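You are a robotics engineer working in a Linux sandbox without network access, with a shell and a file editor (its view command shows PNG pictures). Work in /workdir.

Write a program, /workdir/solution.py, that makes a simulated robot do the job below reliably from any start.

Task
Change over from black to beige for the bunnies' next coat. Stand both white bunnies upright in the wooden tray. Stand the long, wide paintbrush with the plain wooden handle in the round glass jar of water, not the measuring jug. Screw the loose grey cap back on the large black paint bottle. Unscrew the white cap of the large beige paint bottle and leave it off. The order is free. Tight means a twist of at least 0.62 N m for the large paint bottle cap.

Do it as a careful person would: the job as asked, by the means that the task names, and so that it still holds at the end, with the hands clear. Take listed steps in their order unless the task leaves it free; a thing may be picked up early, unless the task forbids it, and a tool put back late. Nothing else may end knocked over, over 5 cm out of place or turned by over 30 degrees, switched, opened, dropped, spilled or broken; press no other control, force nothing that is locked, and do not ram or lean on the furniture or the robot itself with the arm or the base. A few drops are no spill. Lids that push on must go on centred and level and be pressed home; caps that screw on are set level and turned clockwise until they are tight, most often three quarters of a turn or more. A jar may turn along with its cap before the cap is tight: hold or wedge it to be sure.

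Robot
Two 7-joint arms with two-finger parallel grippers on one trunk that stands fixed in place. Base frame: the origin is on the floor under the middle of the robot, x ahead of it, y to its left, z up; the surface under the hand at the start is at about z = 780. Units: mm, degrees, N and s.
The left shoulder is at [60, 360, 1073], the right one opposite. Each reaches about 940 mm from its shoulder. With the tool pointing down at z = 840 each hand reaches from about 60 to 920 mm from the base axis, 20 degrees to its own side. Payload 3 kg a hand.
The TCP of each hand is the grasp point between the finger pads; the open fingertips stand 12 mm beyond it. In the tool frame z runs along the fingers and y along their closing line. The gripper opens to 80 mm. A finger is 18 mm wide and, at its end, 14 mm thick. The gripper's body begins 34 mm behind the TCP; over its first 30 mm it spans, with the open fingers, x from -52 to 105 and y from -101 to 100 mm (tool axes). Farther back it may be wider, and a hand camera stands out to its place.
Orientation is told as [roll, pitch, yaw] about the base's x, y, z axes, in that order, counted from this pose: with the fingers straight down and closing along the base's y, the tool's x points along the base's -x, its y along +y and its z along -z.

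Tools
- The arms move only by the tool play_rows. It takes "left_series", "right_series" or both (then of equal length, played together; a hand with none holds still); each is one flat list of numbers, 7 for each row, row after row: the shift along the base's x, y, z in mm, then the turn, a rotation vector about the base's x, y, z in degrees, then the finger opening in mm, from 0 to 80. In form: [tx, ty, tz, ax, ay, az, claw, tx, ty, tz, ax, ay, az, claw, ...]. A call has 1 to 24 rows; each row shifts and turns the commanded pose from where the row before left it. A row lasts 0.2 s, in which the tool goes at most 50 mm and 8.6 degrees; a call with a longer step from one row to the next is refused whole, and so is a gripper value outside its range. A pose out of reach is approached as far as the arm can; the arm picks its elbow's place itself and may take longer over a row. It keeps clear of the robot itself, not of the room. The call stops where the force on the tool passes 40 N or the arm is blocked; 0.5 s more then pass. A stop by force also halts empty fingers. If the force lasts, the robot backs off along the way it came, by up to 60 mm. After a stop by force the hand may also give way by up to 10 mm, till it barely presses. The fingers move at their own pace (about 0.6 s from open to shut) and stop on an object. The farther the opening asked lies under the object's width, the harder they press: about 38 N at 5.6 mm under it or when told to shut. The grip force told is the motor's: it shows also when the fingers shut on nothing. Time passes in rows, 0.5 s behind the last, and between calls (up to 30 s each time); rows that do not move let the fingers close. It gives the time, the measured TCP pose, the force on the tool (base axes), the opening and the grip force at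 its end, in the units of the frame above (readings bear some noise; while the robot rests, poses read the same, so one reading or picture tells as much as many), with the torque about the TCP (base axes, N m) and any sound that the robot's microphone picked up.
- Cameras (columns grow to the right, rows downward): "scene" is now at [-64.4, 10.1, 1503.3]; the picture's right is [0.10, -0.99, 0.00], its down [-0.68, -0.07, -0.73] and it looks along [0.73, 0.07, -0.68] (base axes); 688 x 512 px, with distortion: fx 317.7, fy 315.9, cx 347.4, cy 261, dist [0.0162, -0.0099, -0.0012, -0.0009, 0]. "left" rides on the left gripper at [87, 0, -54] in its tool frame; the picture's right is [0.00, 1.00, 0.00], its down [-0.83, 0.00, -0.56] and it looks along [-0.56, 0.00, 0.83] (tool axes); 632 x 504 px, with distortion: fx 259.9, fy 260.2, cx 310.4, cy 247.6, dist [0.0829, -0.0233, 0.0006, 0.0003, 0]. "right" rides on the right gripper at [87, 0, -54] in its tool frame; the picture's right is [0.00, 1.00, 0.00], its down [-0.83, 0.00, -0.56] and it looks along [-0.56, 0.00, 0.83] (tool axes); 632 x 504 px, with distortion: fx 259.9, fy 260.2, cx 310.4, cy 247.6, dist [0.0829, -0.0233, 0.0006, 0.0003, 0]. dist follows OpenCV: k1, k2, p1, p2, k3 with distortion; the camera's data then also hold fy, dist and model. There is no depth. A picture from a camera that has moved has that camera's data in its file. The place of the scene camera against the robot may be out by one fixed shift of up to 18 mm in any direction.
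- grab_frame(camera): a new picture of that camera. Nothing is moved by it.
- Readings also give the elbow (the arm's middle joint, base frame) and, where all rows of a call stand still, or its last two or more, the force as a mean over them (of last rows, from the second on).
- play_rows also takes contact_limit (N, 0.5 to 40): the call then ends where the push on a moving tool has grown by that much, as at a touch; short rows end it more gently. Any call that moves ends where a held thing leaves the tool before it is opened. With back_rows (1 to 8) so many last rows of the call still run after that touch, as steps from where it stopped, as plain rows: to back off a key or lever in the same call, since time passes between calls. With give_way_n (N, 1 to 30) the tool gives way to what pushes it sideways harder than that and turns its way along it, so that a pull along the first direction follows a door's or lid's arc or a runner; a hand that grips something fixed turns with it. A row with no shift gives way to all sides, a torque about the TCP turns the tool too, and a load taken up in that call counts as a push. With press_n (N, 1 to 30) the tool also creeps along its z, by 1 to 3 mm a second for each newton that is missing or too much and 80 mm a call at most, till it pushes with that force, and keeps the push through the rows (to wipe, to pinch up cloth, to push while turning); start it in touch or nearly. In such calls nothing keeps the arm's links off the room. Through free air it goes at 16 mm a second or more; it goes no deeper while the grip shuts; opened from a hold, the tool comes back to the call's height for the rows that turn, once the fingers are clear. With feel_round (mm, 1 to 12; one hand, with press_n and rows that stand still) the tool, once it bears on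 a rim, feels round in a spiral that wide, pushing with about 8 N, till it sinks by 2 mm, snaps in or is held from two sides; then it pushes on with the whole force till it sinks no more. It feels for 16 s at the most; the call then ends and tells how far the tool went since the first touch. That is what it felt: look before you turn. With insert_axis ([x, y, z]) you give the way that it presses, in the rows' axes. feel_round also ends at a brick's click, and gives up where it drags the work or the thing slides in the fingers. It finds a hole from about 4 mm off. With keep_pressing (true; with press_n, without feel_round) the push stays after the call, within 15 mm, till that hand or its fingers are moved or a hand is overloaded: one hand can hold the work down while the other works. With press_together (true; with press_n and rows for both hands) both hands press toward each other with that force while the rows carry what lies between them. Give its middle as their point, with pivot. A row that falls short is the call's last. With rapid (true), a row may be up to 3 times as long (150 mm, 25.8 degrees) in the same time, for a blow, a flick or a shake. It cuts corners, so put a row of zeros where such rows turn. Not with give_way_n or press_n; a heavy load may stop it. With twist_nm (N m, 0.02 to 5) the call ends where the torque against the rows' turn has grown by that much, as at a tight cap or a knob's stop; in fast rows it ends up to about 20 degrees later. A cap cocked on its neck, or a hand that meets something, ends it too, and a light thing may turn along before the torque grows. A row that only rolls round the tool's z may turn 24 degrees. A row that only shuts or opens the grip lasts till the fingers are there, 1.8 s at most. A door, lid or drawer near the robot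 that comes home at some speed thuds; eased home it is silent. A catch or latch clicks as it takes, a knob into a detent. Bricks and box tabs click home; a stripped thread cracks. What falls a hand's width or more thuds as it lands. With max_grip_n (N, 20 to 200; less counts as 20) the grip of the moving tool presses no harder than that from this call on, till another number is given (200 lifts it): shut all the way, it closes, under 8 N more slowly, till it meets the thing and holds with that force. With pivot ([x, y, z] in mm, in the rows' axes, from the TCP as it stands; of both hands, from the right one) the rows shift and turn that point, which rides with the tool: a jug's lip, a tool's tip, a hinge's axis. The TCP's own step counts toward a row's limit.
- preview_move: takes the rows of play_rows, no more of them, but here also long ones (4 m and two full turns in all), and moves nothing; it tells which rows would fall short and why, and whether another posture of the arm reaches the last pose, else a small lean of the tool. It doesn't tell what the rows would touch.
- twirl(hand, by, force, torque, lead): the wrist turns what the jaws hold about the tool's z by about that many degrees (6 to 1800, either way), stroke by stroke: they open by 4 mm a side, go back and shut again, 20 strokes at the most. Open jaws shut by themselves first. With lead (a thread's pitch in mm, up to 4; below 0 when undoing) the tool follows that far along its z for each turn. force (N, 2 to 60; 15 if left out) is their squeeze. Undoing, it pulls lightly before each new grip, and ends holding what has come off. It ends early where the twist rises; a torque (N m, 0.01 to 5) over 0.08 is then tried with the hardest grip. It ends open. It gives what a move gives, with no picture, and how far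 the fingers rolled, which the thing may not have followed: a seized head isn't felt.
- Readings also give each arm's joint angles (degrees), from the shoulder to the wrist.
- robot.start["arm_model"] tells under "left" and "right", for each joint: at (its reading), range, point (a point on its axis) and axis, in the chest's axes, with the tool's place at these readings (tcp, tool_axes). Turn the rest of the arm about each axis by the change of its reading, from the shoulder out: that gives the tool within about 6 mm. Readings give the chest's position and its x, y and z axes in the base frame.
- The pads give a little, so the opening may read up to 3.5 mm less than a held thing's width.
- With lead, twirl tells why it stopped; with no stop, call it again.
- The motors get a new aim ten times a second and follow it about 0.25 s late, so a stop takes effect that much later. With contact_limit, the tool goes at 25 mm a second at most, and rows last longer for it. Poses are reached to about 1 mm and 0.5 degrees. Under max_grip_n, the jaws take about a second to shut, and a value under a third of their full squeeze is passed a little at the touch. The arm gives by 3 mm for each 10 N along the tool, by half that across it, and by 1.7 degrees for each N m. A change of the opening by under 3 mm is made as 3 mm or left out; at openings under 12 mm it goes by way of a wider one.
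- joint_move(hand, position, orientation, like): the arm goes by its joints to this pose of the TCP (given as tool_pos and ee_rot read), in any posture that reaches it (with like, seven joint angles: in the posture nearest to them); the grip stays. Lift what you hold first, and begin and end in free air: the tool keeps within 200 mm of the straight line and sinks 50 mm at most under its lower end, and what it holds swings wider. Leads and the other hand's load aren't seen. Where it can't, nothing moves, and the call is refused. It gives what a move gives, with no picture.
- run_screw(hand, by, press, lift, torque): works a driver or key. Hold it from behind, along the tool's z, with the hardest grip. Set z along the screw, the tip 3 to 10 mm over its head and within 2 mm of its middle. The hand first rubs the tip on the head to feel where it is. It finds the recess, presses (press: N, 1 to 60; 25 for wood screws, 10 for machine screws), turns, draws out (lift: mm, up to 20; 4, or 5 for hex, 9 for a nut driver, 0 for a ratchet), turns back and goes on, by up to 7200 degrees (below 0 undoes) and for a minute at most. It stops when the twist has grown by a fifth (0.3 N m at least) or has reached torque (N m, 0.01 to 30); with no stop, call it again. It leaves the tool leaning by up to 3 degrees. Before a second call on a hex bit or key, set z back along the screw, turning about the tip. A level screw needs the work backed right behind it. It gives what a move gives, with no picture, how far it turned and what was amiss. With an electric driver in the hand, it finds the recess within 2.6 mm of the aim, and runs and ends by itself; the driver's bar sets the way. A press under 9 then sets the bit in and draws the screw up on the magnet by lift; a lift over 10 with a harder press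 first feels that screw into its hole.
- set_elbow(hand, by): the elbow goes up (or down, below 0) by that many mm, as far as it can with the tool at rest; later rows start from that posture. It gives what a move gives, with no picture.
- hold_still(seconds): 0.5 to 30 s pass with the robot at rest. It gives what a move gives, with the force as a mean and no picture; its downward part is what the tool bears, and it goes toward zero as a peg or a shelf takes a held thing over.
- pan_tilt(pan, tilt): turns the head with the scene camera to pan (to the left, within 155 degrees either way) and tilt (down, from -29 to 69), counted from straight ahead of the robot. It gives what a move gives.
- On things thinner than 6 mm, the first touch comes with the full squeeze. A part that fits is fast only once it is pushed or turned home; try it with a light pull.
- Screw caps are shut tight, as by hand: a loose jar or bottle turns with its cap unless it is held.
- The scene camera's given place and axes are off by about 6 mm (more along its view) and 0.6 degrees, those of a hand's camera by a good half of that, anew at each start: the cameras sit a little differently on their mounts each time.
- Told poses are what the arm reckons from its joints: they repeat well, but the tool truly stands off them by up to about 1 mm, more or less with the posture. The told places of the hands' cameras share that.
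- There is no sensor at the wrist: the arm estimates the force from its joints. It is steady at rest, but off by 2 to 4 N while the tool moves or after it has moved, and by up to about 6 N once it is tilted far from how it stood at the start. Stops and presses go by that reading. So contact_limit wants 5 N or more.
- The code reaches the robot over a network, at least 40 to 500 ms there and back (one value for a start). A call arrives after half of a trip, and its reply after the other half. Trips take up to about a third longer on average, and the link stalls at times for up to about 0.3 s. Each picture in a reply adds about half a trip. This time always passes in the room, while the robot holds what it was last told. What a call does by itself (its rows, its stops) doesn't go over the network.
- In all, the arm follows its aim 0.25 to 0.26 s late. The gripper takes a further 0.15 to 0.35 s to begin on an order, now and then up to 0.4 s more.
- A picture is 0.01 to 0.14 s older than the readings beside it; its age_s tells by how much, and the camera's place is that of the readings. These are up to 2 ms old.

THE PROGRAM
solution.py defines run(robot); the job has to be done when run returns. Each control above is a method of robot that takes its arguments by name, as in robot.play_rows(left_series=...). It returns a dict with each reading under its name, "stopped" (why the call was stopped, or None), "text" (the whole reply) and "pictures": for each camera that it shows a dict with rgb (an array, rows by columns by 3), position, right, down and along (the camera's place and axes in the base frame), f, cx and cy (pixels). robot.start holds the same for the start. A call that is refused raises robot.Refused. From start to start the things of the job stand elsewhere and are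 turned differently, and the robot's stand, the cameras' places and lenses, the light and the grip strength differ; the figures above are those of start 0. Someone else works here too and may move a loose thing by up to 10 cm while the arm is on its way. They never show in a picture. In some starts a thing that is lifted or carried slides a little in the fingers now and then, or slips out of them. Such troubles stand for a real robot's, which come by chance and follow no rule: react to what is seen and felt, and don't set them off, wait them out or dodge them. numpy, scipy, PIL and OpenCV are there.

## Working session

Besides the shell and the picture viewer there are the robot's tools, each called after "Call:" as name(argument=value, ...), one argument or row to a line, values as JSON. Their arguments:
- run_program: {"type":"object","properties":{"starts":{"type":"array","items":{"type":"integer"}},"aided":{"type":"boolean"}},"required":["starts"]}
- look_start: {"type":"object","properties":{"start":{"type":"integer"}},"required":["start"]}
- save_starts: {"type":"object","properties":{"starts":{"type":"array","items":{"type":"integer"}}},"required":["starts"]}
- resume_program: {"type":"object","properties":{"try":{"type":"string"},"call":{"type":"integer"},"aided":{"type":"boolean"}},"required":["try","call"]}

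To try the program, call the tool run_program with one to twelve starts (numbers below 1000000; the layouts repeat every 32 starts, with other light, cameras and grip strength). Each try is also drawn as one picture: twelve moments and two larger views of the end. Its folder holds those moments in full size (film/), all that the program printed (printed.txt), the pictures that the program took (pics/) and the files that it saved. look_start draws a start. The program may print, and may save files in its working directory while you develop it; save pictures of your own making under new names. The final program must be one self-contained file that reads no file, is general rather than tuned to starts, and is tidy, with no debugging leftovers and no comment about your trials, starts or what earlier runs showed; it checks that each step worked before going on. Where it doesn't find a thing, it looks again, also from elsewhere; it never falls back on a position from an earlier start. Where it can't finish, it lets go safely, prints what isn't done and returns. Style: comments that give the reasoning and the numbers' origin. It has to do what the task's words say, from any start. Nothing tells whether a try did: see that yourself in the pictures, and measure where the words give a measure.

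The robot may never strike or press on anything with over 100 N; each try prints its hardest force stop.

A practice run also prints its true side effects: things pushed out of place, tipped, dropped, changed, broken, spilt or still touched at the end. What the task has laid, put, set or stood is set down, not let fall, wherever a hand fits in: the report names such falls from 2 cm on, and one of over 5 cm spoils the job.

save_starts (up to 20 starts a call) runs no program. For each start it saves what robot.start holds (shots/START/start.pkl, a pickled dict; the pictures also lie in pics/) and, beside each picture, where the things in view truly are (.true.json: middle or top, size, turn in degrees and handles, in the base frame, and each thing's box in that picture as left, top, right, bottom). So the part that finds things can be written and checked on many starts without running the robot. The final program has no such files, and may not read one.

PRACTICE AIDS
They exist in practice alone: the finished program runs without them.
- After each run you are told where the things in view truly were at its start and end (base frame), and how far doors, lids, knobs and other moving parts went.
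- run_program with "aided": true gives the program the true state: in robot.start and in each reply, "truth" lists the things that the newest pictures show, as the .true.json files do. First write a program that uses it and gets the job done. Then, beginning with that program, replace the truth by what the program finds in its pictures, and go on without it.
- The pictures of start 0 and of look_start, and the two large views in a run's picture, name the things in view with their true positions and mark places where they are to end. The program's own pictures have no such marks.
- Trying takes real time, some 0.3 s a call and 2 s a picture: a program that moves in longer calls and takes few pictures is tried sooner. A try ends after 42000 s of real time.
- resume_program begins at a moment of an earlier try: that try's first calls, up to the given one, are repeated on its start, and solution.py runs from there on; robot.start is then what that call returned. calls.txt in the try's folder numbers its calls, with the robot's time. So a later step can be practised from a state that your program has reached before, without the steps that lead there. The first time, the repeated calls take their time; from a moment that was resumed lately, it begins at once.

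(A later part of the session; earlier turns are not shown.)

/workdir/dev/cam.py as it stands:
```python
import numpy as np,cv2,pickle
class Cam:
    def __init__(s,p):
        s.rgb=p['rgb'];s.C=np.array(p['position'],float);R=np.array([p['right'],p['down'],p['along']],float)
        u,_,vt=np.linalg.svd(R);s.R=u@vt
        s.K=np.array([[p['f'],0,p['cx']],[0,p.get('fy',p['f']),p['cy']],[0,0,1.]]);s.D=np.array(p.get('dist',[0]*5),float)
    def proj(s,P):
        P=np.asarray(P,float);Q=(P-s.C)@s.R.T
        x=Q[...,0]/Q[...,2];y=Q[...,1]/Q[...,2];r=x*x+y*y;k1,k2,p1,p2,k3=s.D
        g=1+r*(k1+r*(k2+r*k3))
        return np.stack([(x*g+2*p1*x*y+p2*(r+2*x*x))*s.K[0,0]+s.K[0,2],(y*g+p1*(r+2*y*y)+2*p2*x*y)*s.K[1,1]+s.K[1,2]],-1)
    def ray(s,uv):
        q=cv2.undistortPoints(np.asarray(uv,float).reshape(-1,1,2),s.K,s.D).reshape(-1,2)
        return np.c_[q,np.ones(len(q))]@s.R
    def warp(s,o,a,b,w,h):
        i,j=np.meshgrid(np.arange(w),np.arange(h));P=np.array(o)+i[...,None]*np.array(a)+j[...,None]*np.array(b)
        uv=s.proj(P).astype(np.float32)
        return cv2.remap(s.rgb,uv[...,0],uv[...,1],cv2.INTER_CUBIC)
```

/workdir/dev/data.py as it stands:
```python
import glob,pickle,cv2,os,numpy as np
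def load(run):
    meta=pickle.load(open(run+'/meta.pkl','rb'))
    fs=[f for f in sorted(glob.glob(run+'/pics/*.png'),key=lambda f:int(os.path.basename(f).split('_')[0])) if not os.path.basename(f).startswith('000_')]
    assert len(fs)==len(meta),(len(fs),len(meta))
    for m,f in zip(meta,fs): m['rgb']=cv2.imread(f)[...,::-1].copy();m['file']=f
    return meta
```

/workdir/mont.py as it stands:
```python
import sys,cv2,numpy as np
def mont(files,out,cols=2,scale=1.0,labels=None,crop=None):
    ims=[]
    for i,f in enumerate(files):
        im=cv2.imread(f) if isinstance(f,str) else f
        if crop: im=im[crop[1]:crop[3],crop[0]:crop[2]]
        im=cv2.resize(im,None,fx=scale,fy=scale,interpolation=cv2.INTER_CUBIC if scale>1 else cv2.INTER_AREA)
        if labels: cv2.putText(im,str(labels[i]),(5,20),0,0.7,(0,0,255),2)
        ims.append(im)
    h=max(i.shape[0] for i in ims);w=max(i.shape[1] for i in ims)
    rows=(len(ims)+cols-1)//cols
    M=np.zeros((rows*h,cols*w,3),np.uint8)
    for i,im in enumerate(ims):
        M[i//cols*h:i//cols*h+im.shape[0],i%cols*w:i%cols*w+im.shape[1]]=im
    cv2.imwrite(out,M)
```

View /workdir/v/a.png

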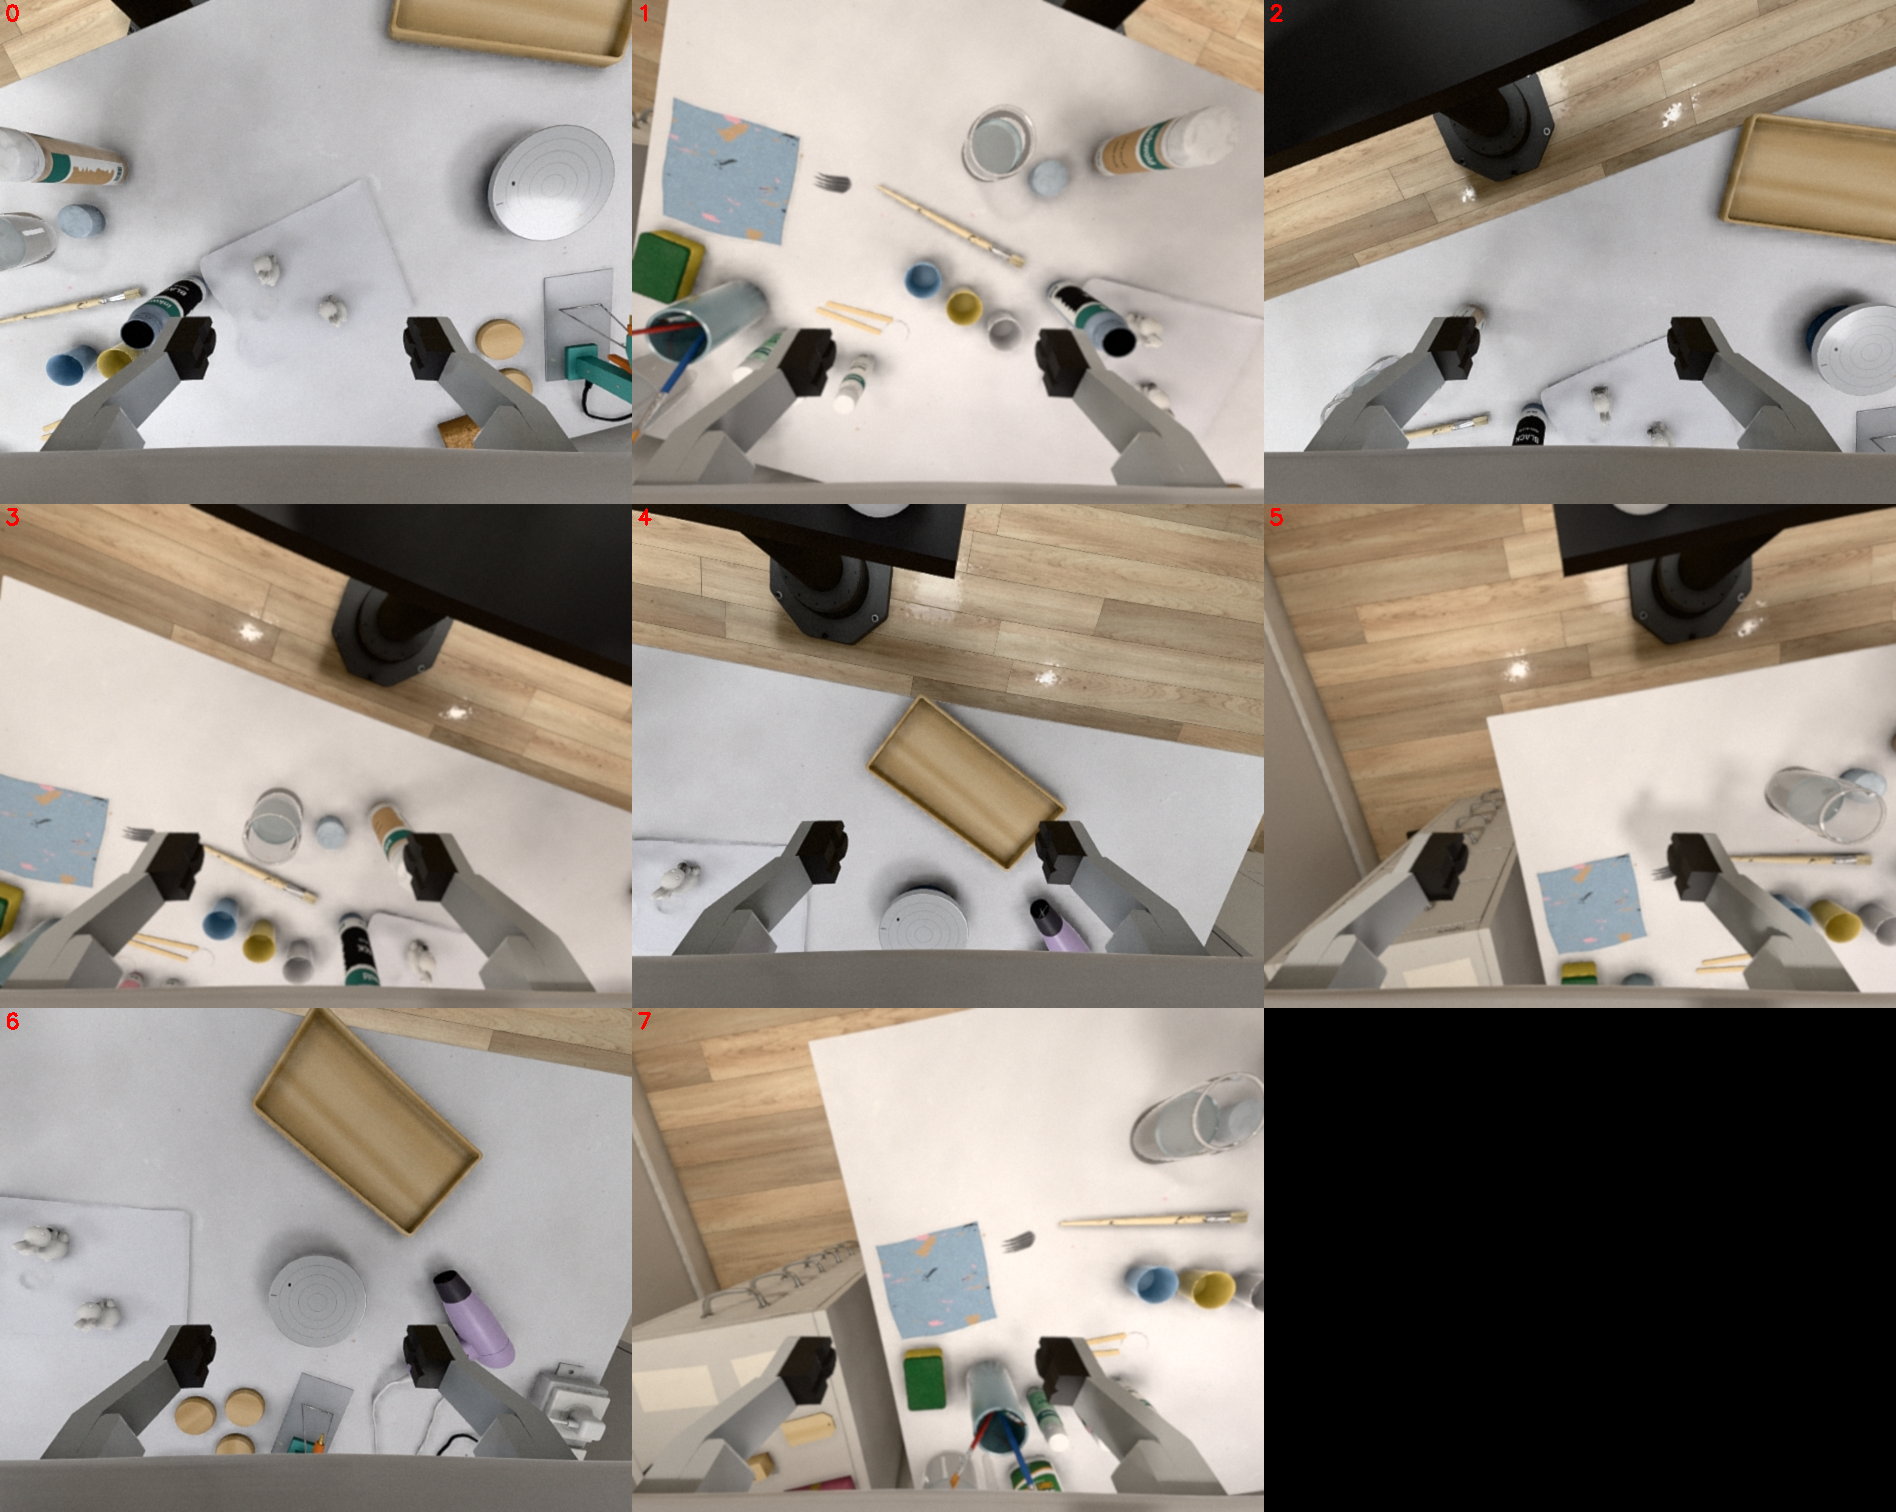

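View /workdir/v/b.png

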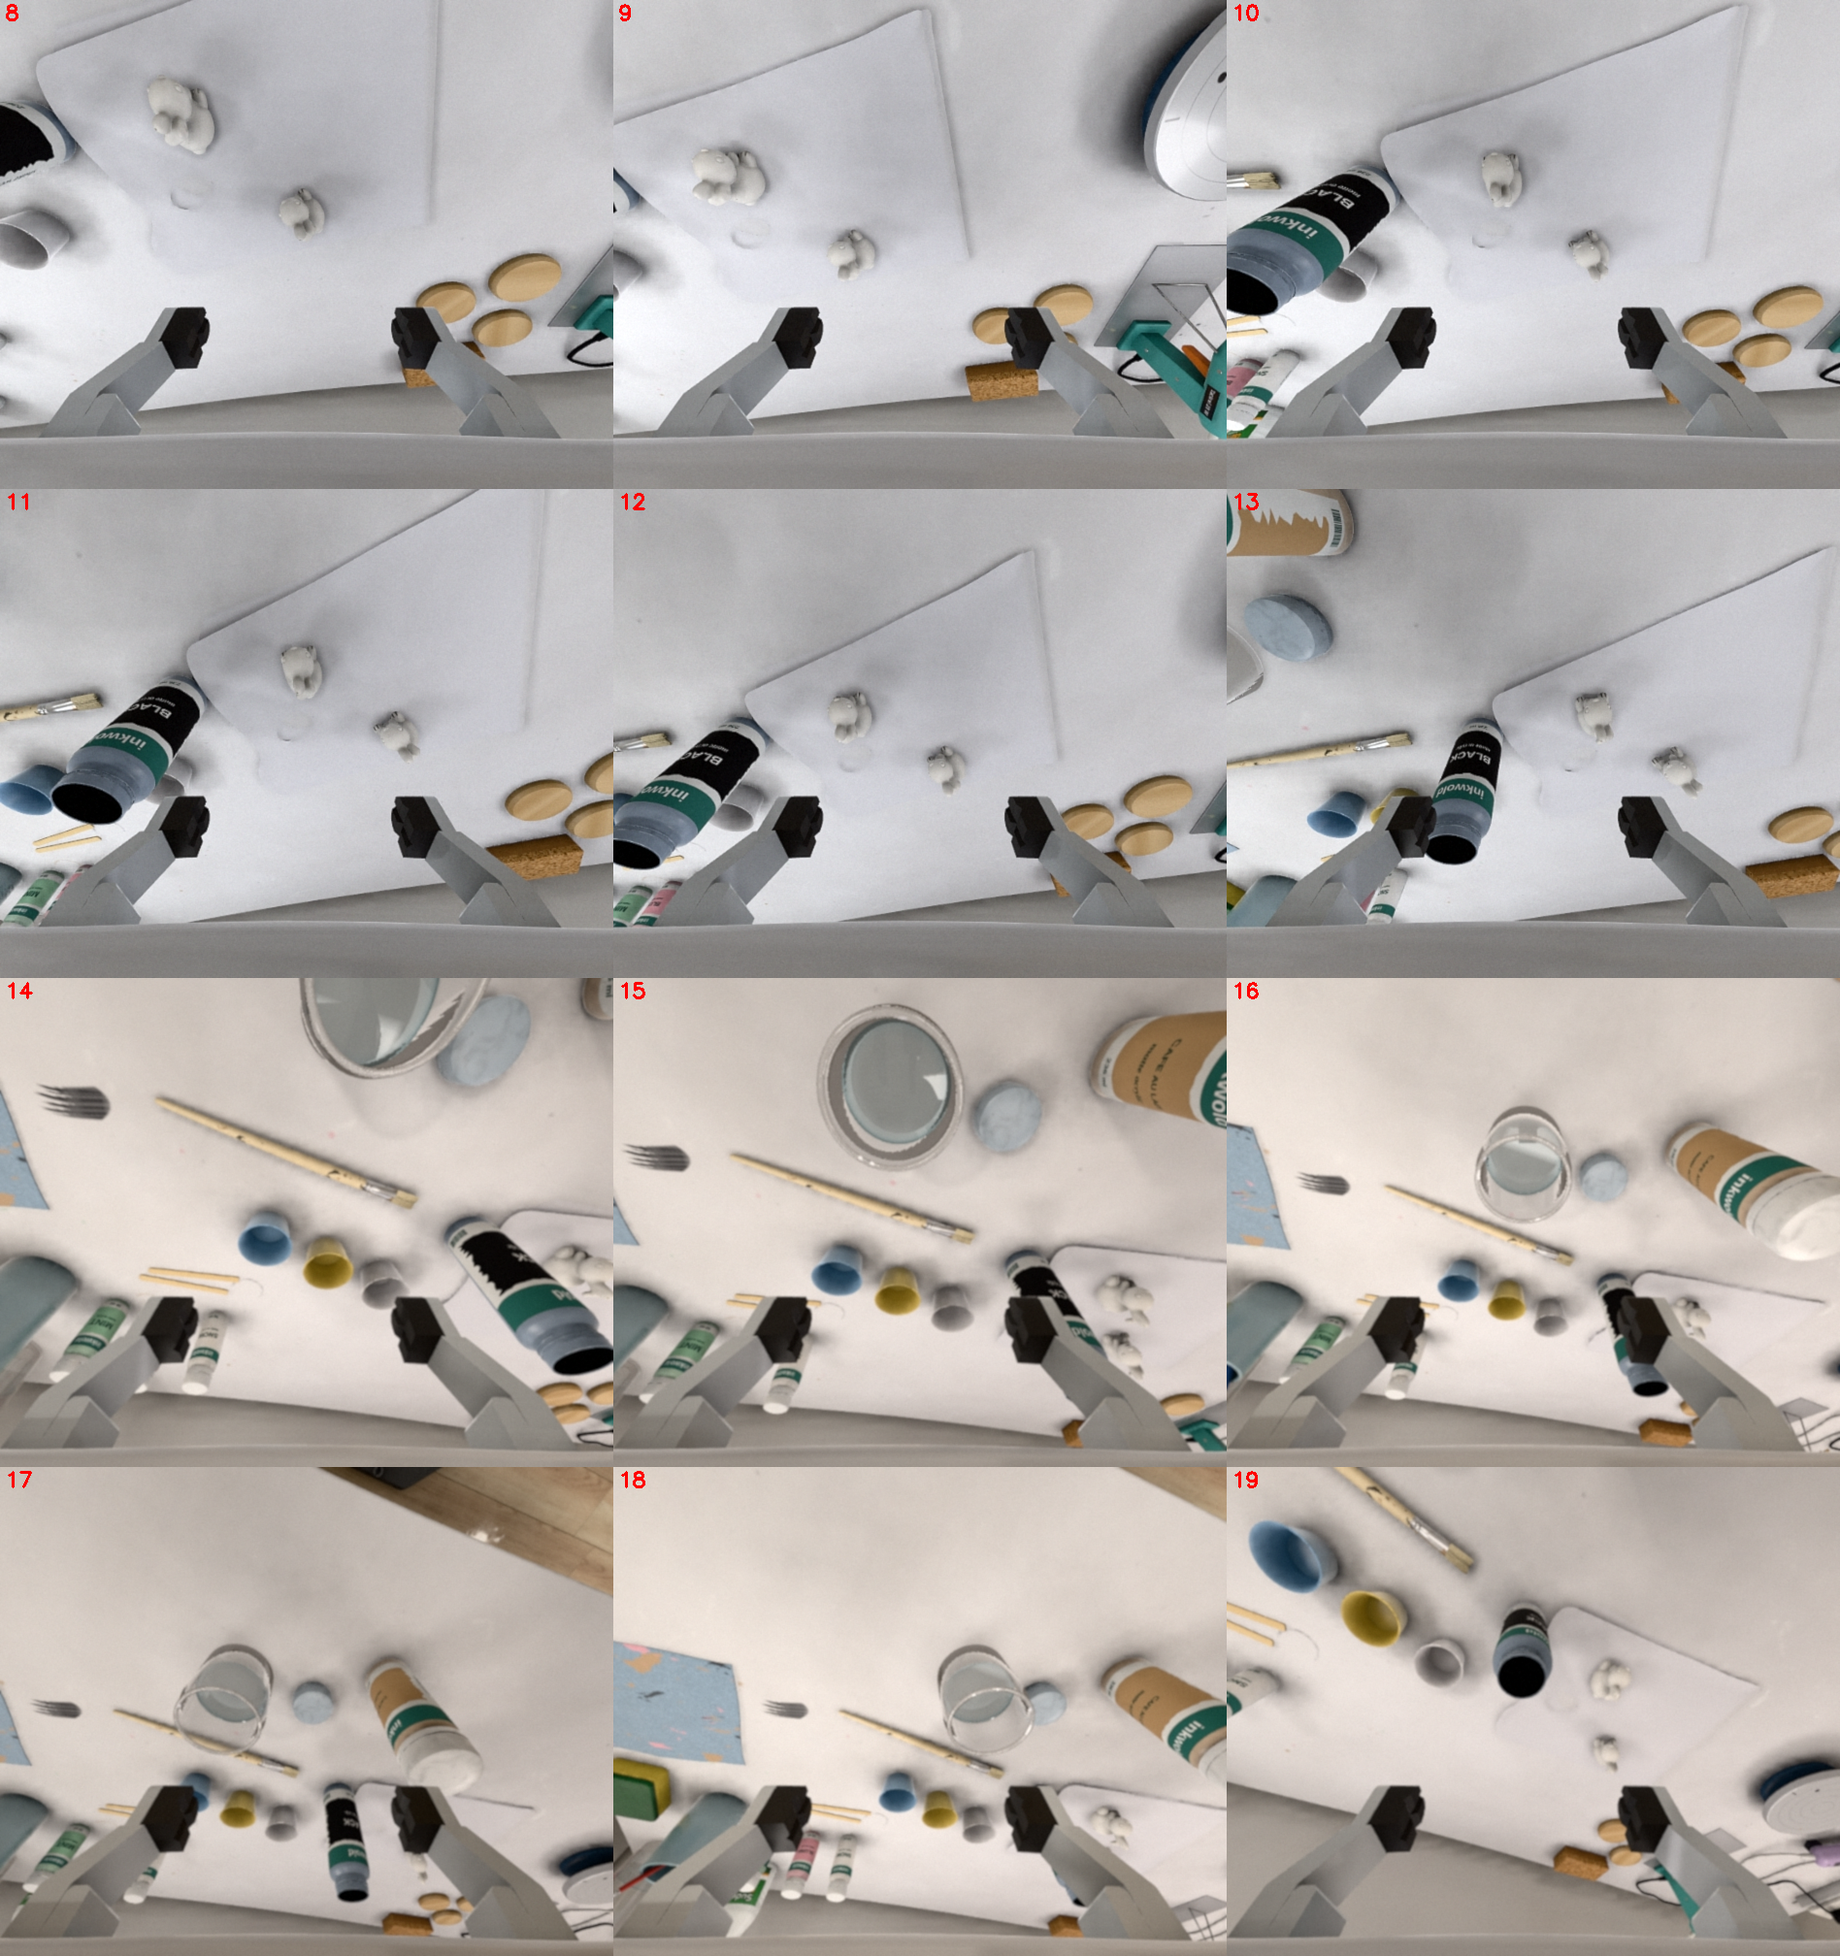

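```bash
cd /workdir; cat > dev/pads.py <<'E'
import sys;sys.path.insert(0,'dev');sys.path.insert(0,'.')
import pickle,numpy as np,cv2
from cam import Cam
from mont import mont
from scipy.spatial.transform import Rotation as Rot
R0=np.diag([-1.,1,-1])
ims=[]
for s in range(32):
    st=pickle.load(open(f'shots/{s}/start.pkl','rb'))
    for h in('left','right'):
        p=st['pictures'][h];c=Cam(p)
        Rt=Rot.from_euler('xyz',st[h+'_ee_rot'],degrees=True).as_matrix()@R0;t=np.array(st[h+'_tool_pos'])
        if s<3: print(h,p['rgb'].shape,p['f'],p['cx'],p['cy'],p['dist'],((c.C-t)@Rt).round(1),(c.R@Rt).round(3).tolist())
        o=t+Rt@[25,-70,0]
        w=c.warp(o,Rt@[0,.25,0],Rt@[-.25,0,0],560,240)
        if s<9: ims.append(w[...,::-1].copy())
mont(ims,'v/a.png',cols=3)
E
python dev/pads.py
```

```text
left (504, 632, 3) 259.9 310.4 247.6 [ 0.0829 -0.0233  0.0006  0.0003  0.    ] [ 87.9  -0.6 -53.5] [[-0.001, 1.0, 0.001], [-0.827, -0.0, -0.562], [-0.562, -0.001, 0.827]]
right (504, 632, 3) 259.9 310.4 247.6 [ 0.0829 -0.0233  0.0006  0.0003  0.    ] [ 86.2   0.1 -53.1] [[-0.001, 1.0, 0.002], [-0.827, 0.0, -0.562], [-0.562, -0.002, 0.827]]
left (504, 632, 3) 259.9 310.4 247.6 [ 0.0829 -0.0233  0.0006  0.0003  0.    ] [ 88.1  -0.4 -53.5] [[-0.001, 1.0, -0.0], [-0.827, -0.001, -0.562], [-0.562, -0.0, 0.827]]
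right (504, 632, 3) 259.9 310.4 247.6 [ 0.0829 -0.0233  0.0006  0.0003  0.    ] [ 85.9   0.2 -53.3] [[-0.001, 1.0, -0.0], [-0.827, -0.001, -0.561], [-0.561, -0.0, 0.827]]
left (504, 632, 3) 259.9 310.4 247.6 [ 0.0829 -0.0233  0.0006  0.0003  0.    ] [ 87.7  -0.4 -53.4] [[-0.001, 1.0, 0.001], [-0.827, 0.0, -0.562], [-0.562, -0.001, 0.827]]
right (504, 632, 3) 259.9 310.4 247.6 [ 0.0829 -0.0233  0.0006  0.0003  0.    ] [ 86.2  -0.2 -53.2] [[-0.001, 1.0, 0.002], [-0.827, 0.0, -0.562], [-0.562, -0.002, 0.827]]
```

View /workdir/v/a.png

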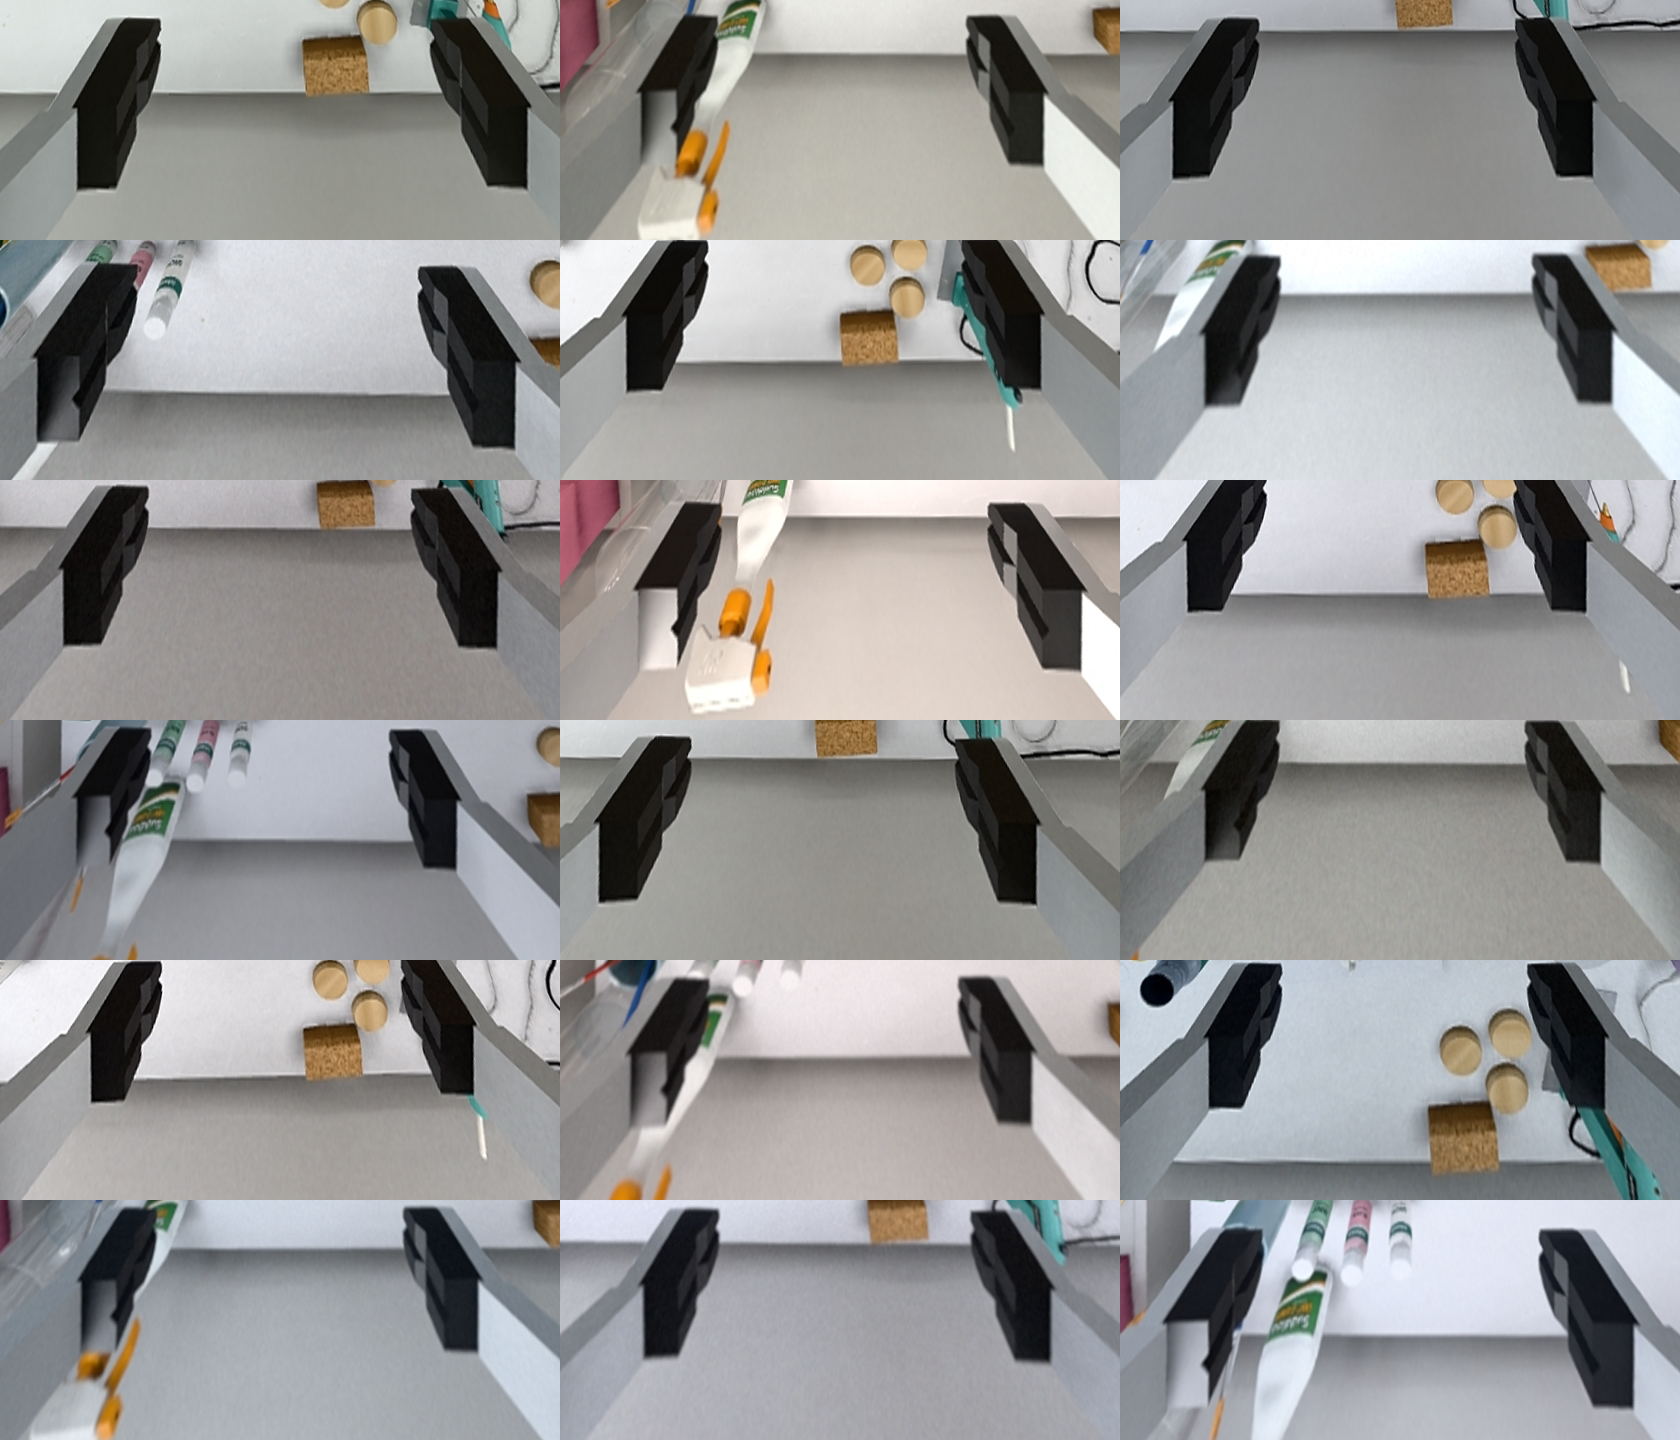

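```bash
cd /workdir; cat > dev/pads2.py <<'E'
import sys;sys.path.insert(0,'dev');sys.path.insert(0,'.')
import pickle,numpy as np,cv2
from cam import Cam
from data import load
from scipy.spatial.transform import Rotation as Rot
R0=np.diag([-1.,1,-1])
for p in load('runs/007_start11'):
    h=p['cam'];st=p['state'];c=Cam(p)
    Rt=Rot.from_euler('xyz',st[h+'_ee_rot'],degrees=True).as_matrix()@R0;t=np.array(st[h+'_tool_pos'])
    print(h,((c.C-t)@Rt).round(1),Rot.from_matrix(c.R@Rt).as_rotvec(degrees=True).round(2))
for s in range(0,32,3):
    st=pickle.load(open(f'shots/{s}/start.pkl','rb'))
    for h in('left','right'):
        p=st['pictures'][h];c=Cam(p)
        Rt=Rot.from_euler('xyz',st[h+'_ee_rot'],degrees=True).as_matrix()@R0;t=np.array(st[h+'_tool_pos'])
        print(s,h,((c.C-t)@Rt).round(1),p['f'],p['cx'],p['dist'][0],end=' | ')
    print()
E
python dev/pads2.py
```

```text
left [ 87.7  -0.  -52.6] [ 26.63  26.76 -87.05]
right [ 85.8  -0.2 -53. ] [ 26.74  26.7  -87.13]
left [ 87.8  -0.4 -53.3] [ 26.75  26.84 -87.13]
right [ 86.2   0.  -53.4] [ 26.8   26.76 -87.08]
left [ 87.8  -0.4 -53.4] [ 26.68  26.74 -87.1 ]
right [ 85.6  -0.2 -52.9] [ 26.72  26.74 -87.16]
left [ 88.6  -0.3 -54.2] [ 26.81  26.81 -87.11]
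right [ 86.8   0.  -54. ] [ 26.79  26.8  -87.14]
left [ 88.2  -1.  -52.2] [ 26.61  27.06 -87.11]
left [ 88.1   0.2 -53.8] [ 26.87  26.68 -87.01]
left [ 87.6  -0.6 -53.8] [ 26.67  26.94 -87.13]
left [ 87.9  -0.6 -53.7] [ 26.75  26.76 -87.16]
left [ 87.9  -0.5 -53.8] [ 26.78  26.88 -87.04]
left [ 87.8  -1.3 -53.3] [ 26.73  26.77 -87.15]
right [ 86.1  -0.4 -52.9] [ 26.74  26.72 -87.09]
right [ 86.1  -0.  -53.3] [ 26.73  26.73 -87.09]
right [ 86.1   0.  -52.5] [ 26.82  26.74 -87.14]
right [ 86.    0.3 -53.8] [ 26.77  26.68 -87.12]
right [ 86.8   0.6 -53.1] [ 26.66  26.83 -87.12]
right [ 86.2  -0.1 -52.2] [ 26.88  26.78 -87.08]
right [ 85.9  -0.1 -54.1] [ 26.86  26.69 -87.12]
right [ 86.3  -0.3 -53.2] [ 26.64  26.81 -87.16]
right [ 86.3  -0.1 -52.4] [ 26.91  26.7  -87.16]
right [ 85.3   0.2 -53.8] [ 26.89  26.64 -87.07]
right [ 86.3  -0.1 -53.1] [ 26.62  26.82 -87.17]
right [ 86.3   0.2 -53.2] [ 26.74  26.75 -87.07]
right [ 86.1  -0.  -53. ] [ 26.73  26.74 -87.05]
left [ 88.   -0.2 -53.6] [ 26.78  26.68 -87.1 ]
left [ 87.7  -0.9 -53.1] [ 26.84  26.75 -87.1 ]
0 left [ 87.9  -0.6 -53.5] 259.9 310.4 0.0829 | 0 right [ 86.2   0.1 -53.1] 259.9 310.4 0.0829 | 
3 left [ 87.7  -0.5 -53.3] 259.9 310.4 0.0829 | 3 right [ 86.2   0.  -53.5] 259.9 310.4 0.0829 | 
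6 left [ 87.8  -0.3 -53.5] 259.9 310.4 0.0829 | 6 right [ 86.    0.1 -53.5] 259.9 310.4 0.0829 | 
9 left [ 88.2  -0.3 -53.5] 259.9 310.4 0.0829 | 9 right [ 86.2   0.  -53.1] 259.9 310.4 0.0829 | 
12 left [ 87.9  -0.7 -53.4] 259.9 310.4 0.0829 | 12 right [ 86.2  -0.2 -53.1] 259.9 310.4 0.0829 | 
15 left [ 89.   -0.3 -52.8] 259.9 310.4 0.0829 | 15 right [ 86.4  -0.2 -53.3] 259.9 310.4 0.0829 | 
18 left [ 88.   -0.1 -53.2] 259.9 310.4 0.0829 | 18 right [ 87.    0.3 -52.4] 259.9 310.4 0.0829 | 
21 left [ 88.   -0.4 -53.3] 259.9 310.4 0.0829 | 21 right [ 86.3  -0.2 -53.2] 259.9 310.4 0.0829 | 
24 left [ 88.   -0.5 -53.2] 259.9 310.4 0.0829 | 24 right [ 85.4   0.  -52.2] 259.9 310.4 0.0829 | 
27 left [ 87.9  -0.5 -53.2] 259.9 310.4 0.0829 | 27 right [ 86.3  -0.3 -53.2] 259.9 310.4 0.0829 | 
30 left [ 87.9  -0.5 -53.6] 259.9 310.4 0.0829 | 30 right [ 86.4   0.2 -53.2] 259.9 310.4 0.0829 | 
```

```bash
cd /workdir; cat > dev/pads3.py <<'E'
import sys;sys.path.insert(0,'dev');sys.path.insert(0,'.')
import pickle,numpy as np,cv2
from cam import Cam
S=2000 # px per unit
def norm_img(p,sg):
    c=Cam(p);c.C=np.zeros(3);c.R=np.eye(3)
    w=c.warp([sg*0.30,0.15,1],[sg/S,0,0],[0,1/S,0],800,800)
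    g=np.log(w.astype(np.float32).mean(2)+25)
    return g
ims=[];tags=[]
for s in range(32):
    st=pickle.load(open(f'shots/{s}/start.pkl','rb'))
    for h in('left','right'):
        for sg in(1,-1):
            ims.append(norm_img(st['pictures'][h],sg));tags.append((s,h,sg))
ref=ims[0]
def feat(g): return cv2.GaussianBlur(np.clip(g,0,np.log(110)),(0,0),4)
for it in range(2):
    T=feat(ref)[150:680,100:520];sh=[]
    for g in ims:
        f=cv2.copyMakeBorder(feat(g),100,100,100,100,cv2.BORDER_REPLICATE)
        r=cv2.matchTemplate(f,T,cv2.TM_CCOEFF_NORMED);y,x=np.unravel_index(r.argmax(),r.shape);sh.append((x-200,y-250,r.max()))
    sh=np.array(sh);sh[:,:2]-=sh[:,:2].mean(0)
    al=[cv2.warpAffine(g,np.float32([[1,0,-a],[0,1,-b]]),(800,800),borderMode=cv2.BORDER_REPLICATE) for g,(a,b,_) in zip(ims,sh)]
    ref=np.median(al,0).astype(np.float32)
print(sh.std(0),sh[:,2].min())
for h in('left','right'):
    for sg in(1,-1):
        k=[i for i,t in enumerate(tags) if t[1:]==(h,sg)];print(h,sg,sh[k].mean(0),sh[k].std(0))
o=np.clip((ref-ref.min())/(ref.max()-ref.min()),0,1)**.7*255
o=cv2.cvtColor(o.astype(np.uint8),cv2.COLOR_GRAY2BGR)
for v in range(0,800,50):
    cv2.putText(o,str(v),(v,12),0,.35,(0,0,255));cv2.putText(o,str(v),(0,v),0,.35,(0,0,255))
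    for w in range(0,800,50): cv2.circle(o,(v,w),1,(0,0,255),-1)
cv2.imwrite('v/a.png',o);np.save('dev/padmean.npy',ref)
E
python dev/pads3.py
```

```text
Traceback (most recent call last):
  File "/workdir/dev/pads3.py", line 22, in <module>
    r=cv2.matchTemplate(f,T,cv2.TM_CCOEFF_NORMED);y,x=np.unravel_index(r.argmax(),r.shape);sh.append((x-200,y-250,r.max()))
cv2.error: OpenCV(4.12.0) /io/opencv/modules/imgproc/src/templmatch.cpp:1168: error: (-215:Assertion failed) (depth == CV_8U || depth == CV_32F) && type == _templ.type() && _img.dims() <= 2 in function 'matchTemplate'
```

View /workdir/v/a.png

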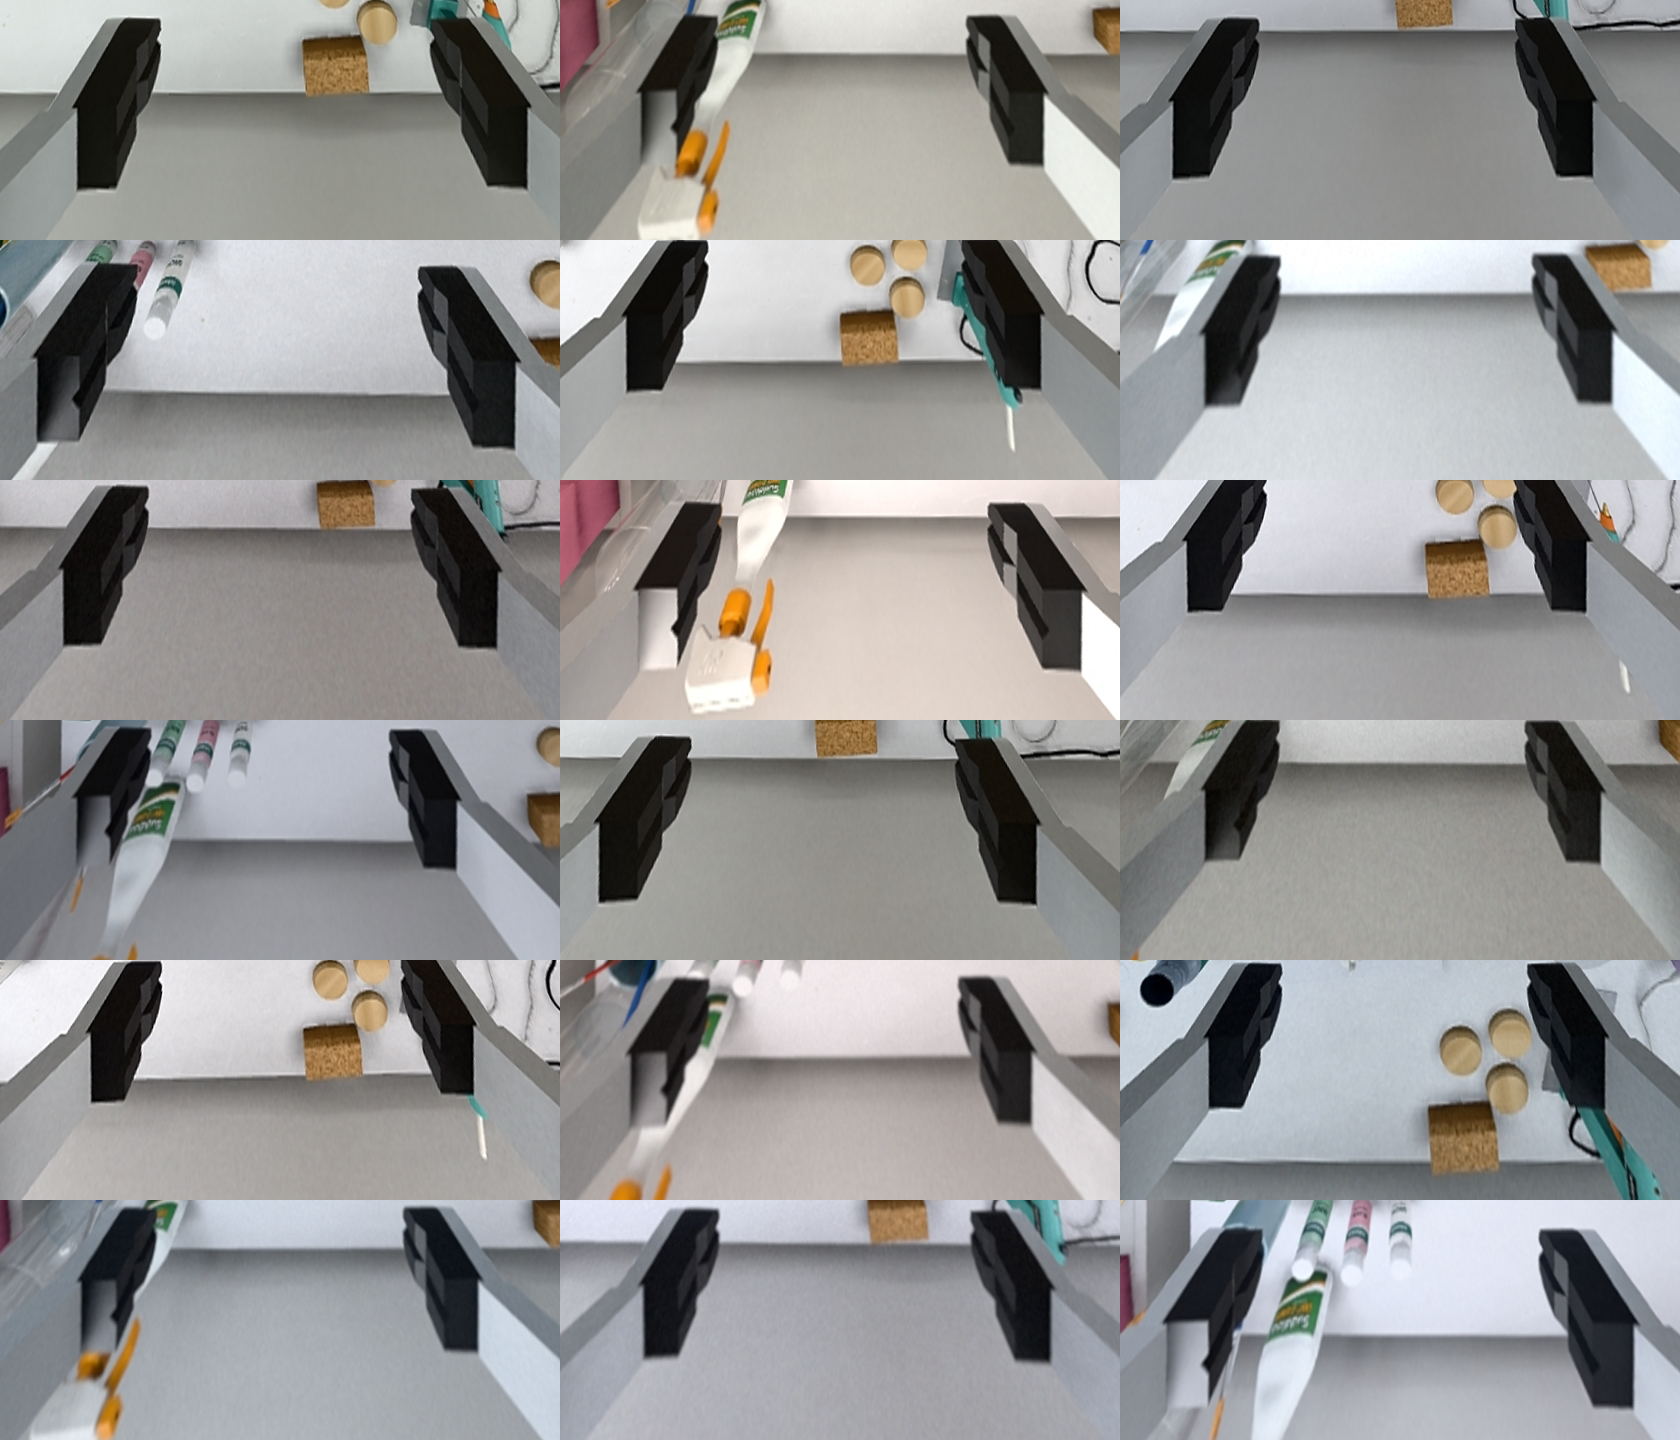

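```bash
cd /workdir; sed -i 's/np.clip(g,0,np.log(110))/np.clip(g,0,4.7).astype(np.float32)/' dev/pads3.py; python dev/pads3.py
```

```text
[6.16956919e+01 4.85281787e+01 6.13371191e-02] 0.7091400027275085
left 1 [13.625       4.578125    0.95355501] [6.92243226e+01 5.16320743e+01 3.11787294e-02]
left -1 [3.15625    7.171875   0.96087137] [6.77461945e+01 5.27651692e+01 4.22258219e-02]
right 1 [-3.9375     -0.234375    0.93570176] [5.19610638e+01 4.28369000e+01 3.77502969e-02]
right -1 [-12.84375    -11.515625     0.86921191] [52.61044929 43.9299758   0.07505516]
```

View /workdir/v/a.png

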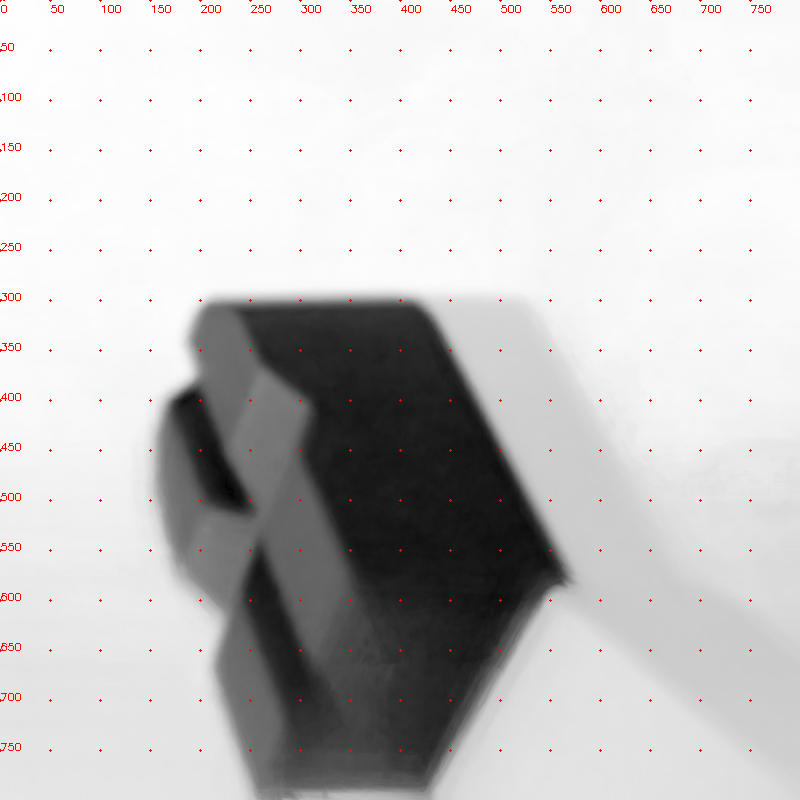

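```bash
cd /workdir; mkdir -p src; python - <<'E'
import pickle
st=pickle.load(open('shots/0/start.pkl','rb'))
print(st['arm_model']['left']);print(st['arm_model']['right']['range'],st['arm_model']['right']['at'])
print(st.keys())
E
grep -h "preview" -A3 runs/003_start0/printed.txt | head -20; cat dev/e6.py | head -30; cat runs/007_start5/printed.txt | head; ls runs/007_start5; head -5 runs/007_start5/calls.txt
```

```text
{'at': [16.25, -11.3, 5.72, 123.3, 1.16, 67.94, 21.44], 'range': [[-164.0, 164.0], [-99.0, 99.0], [-164.0, 164.0], [6.0, 174.0], [-164.0, 164.0], [-33.0, 179.0], [-209.0, 119.0]], 'point': [[60.0, 360.0, 0.0], [60.0, 360.0, 0.0], [0.5, 377.3, 309.9], [75.5, 346.9, 326.0], [435.1, 204.1, 258.3], [435.1, 204.1, 258.3], [517.1, 172.1, 151.3]], 'axis': [[0.0, 0.0, -1.0], [0.2797, 0.9601, 0.0], [0.1882, -0.0548, -0.9806], [0.3722, 0.928, 0.0195], [-0.863, 0.3382, 0.3754], [0.3652, 0.9309, 0.0008], [-0.0005, -0.0007, 1.0]], 'slides': [False, False, False, False, False, False, False], 'tcp': [517.1, 172.1, 51.3], 'tool_axes': [[-1.0, -0.0004, -0.0005], [-0.0004, 1.0, 0.0007], [0.0005, 0.0007, -1.0]]}
[[-164.0, 164.0], [-99.0, 99.0], [-164.0, 164.0], [6.0, 174.0], [-164.0, 164.0], [-33.0, 179.0], [-209.0, 119.0]] [-0.51, -19.77, 4.24, 123.29, 1.48, 76.41, 3.11]
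dict_keys(['stopped', 'text', 'time', 'left_tool_pos', 'left_ee_rot', 'left_ft_force', 'left_torque', 'left_opening', 'left_grip_force', 'left_joint angles', 'left_elbow', 'right_tool_pos', 'right_ee_rot', 'right_ft_force', 'right_torque', 'right_opening', 'right_grip_force', 'right_joint angles', 'right_elbow', 'chest position', 'chest axes', 'head pan, tilt', 'pictures', 'arm_model'])
def run(robot):
    b=B(robot)
    for h,s in(('left',1),('right',-1)):
        b.move(h,[400,s*200,1000])
    for pan,tilt in [(-50,10),(50,10),(0,10)]:
        robot.pan_tilt(pan=pan,tilt=tilt);b.snap('scene')
short left (660, 520, 1110) [ 567.5  522.2 1109. ]
short right (660, 520, 1110) [ 566.1 -521.2 1111.2]
27
calls.txt
film
film.png
meta.pkl
pics
printed.txt
solution.py
1 2.3 s play_rows
2 2.5 s grab_frame
3 2.7 s grab_frame
4 5.7 s play_rows
5 5.8 s grab_frame
```

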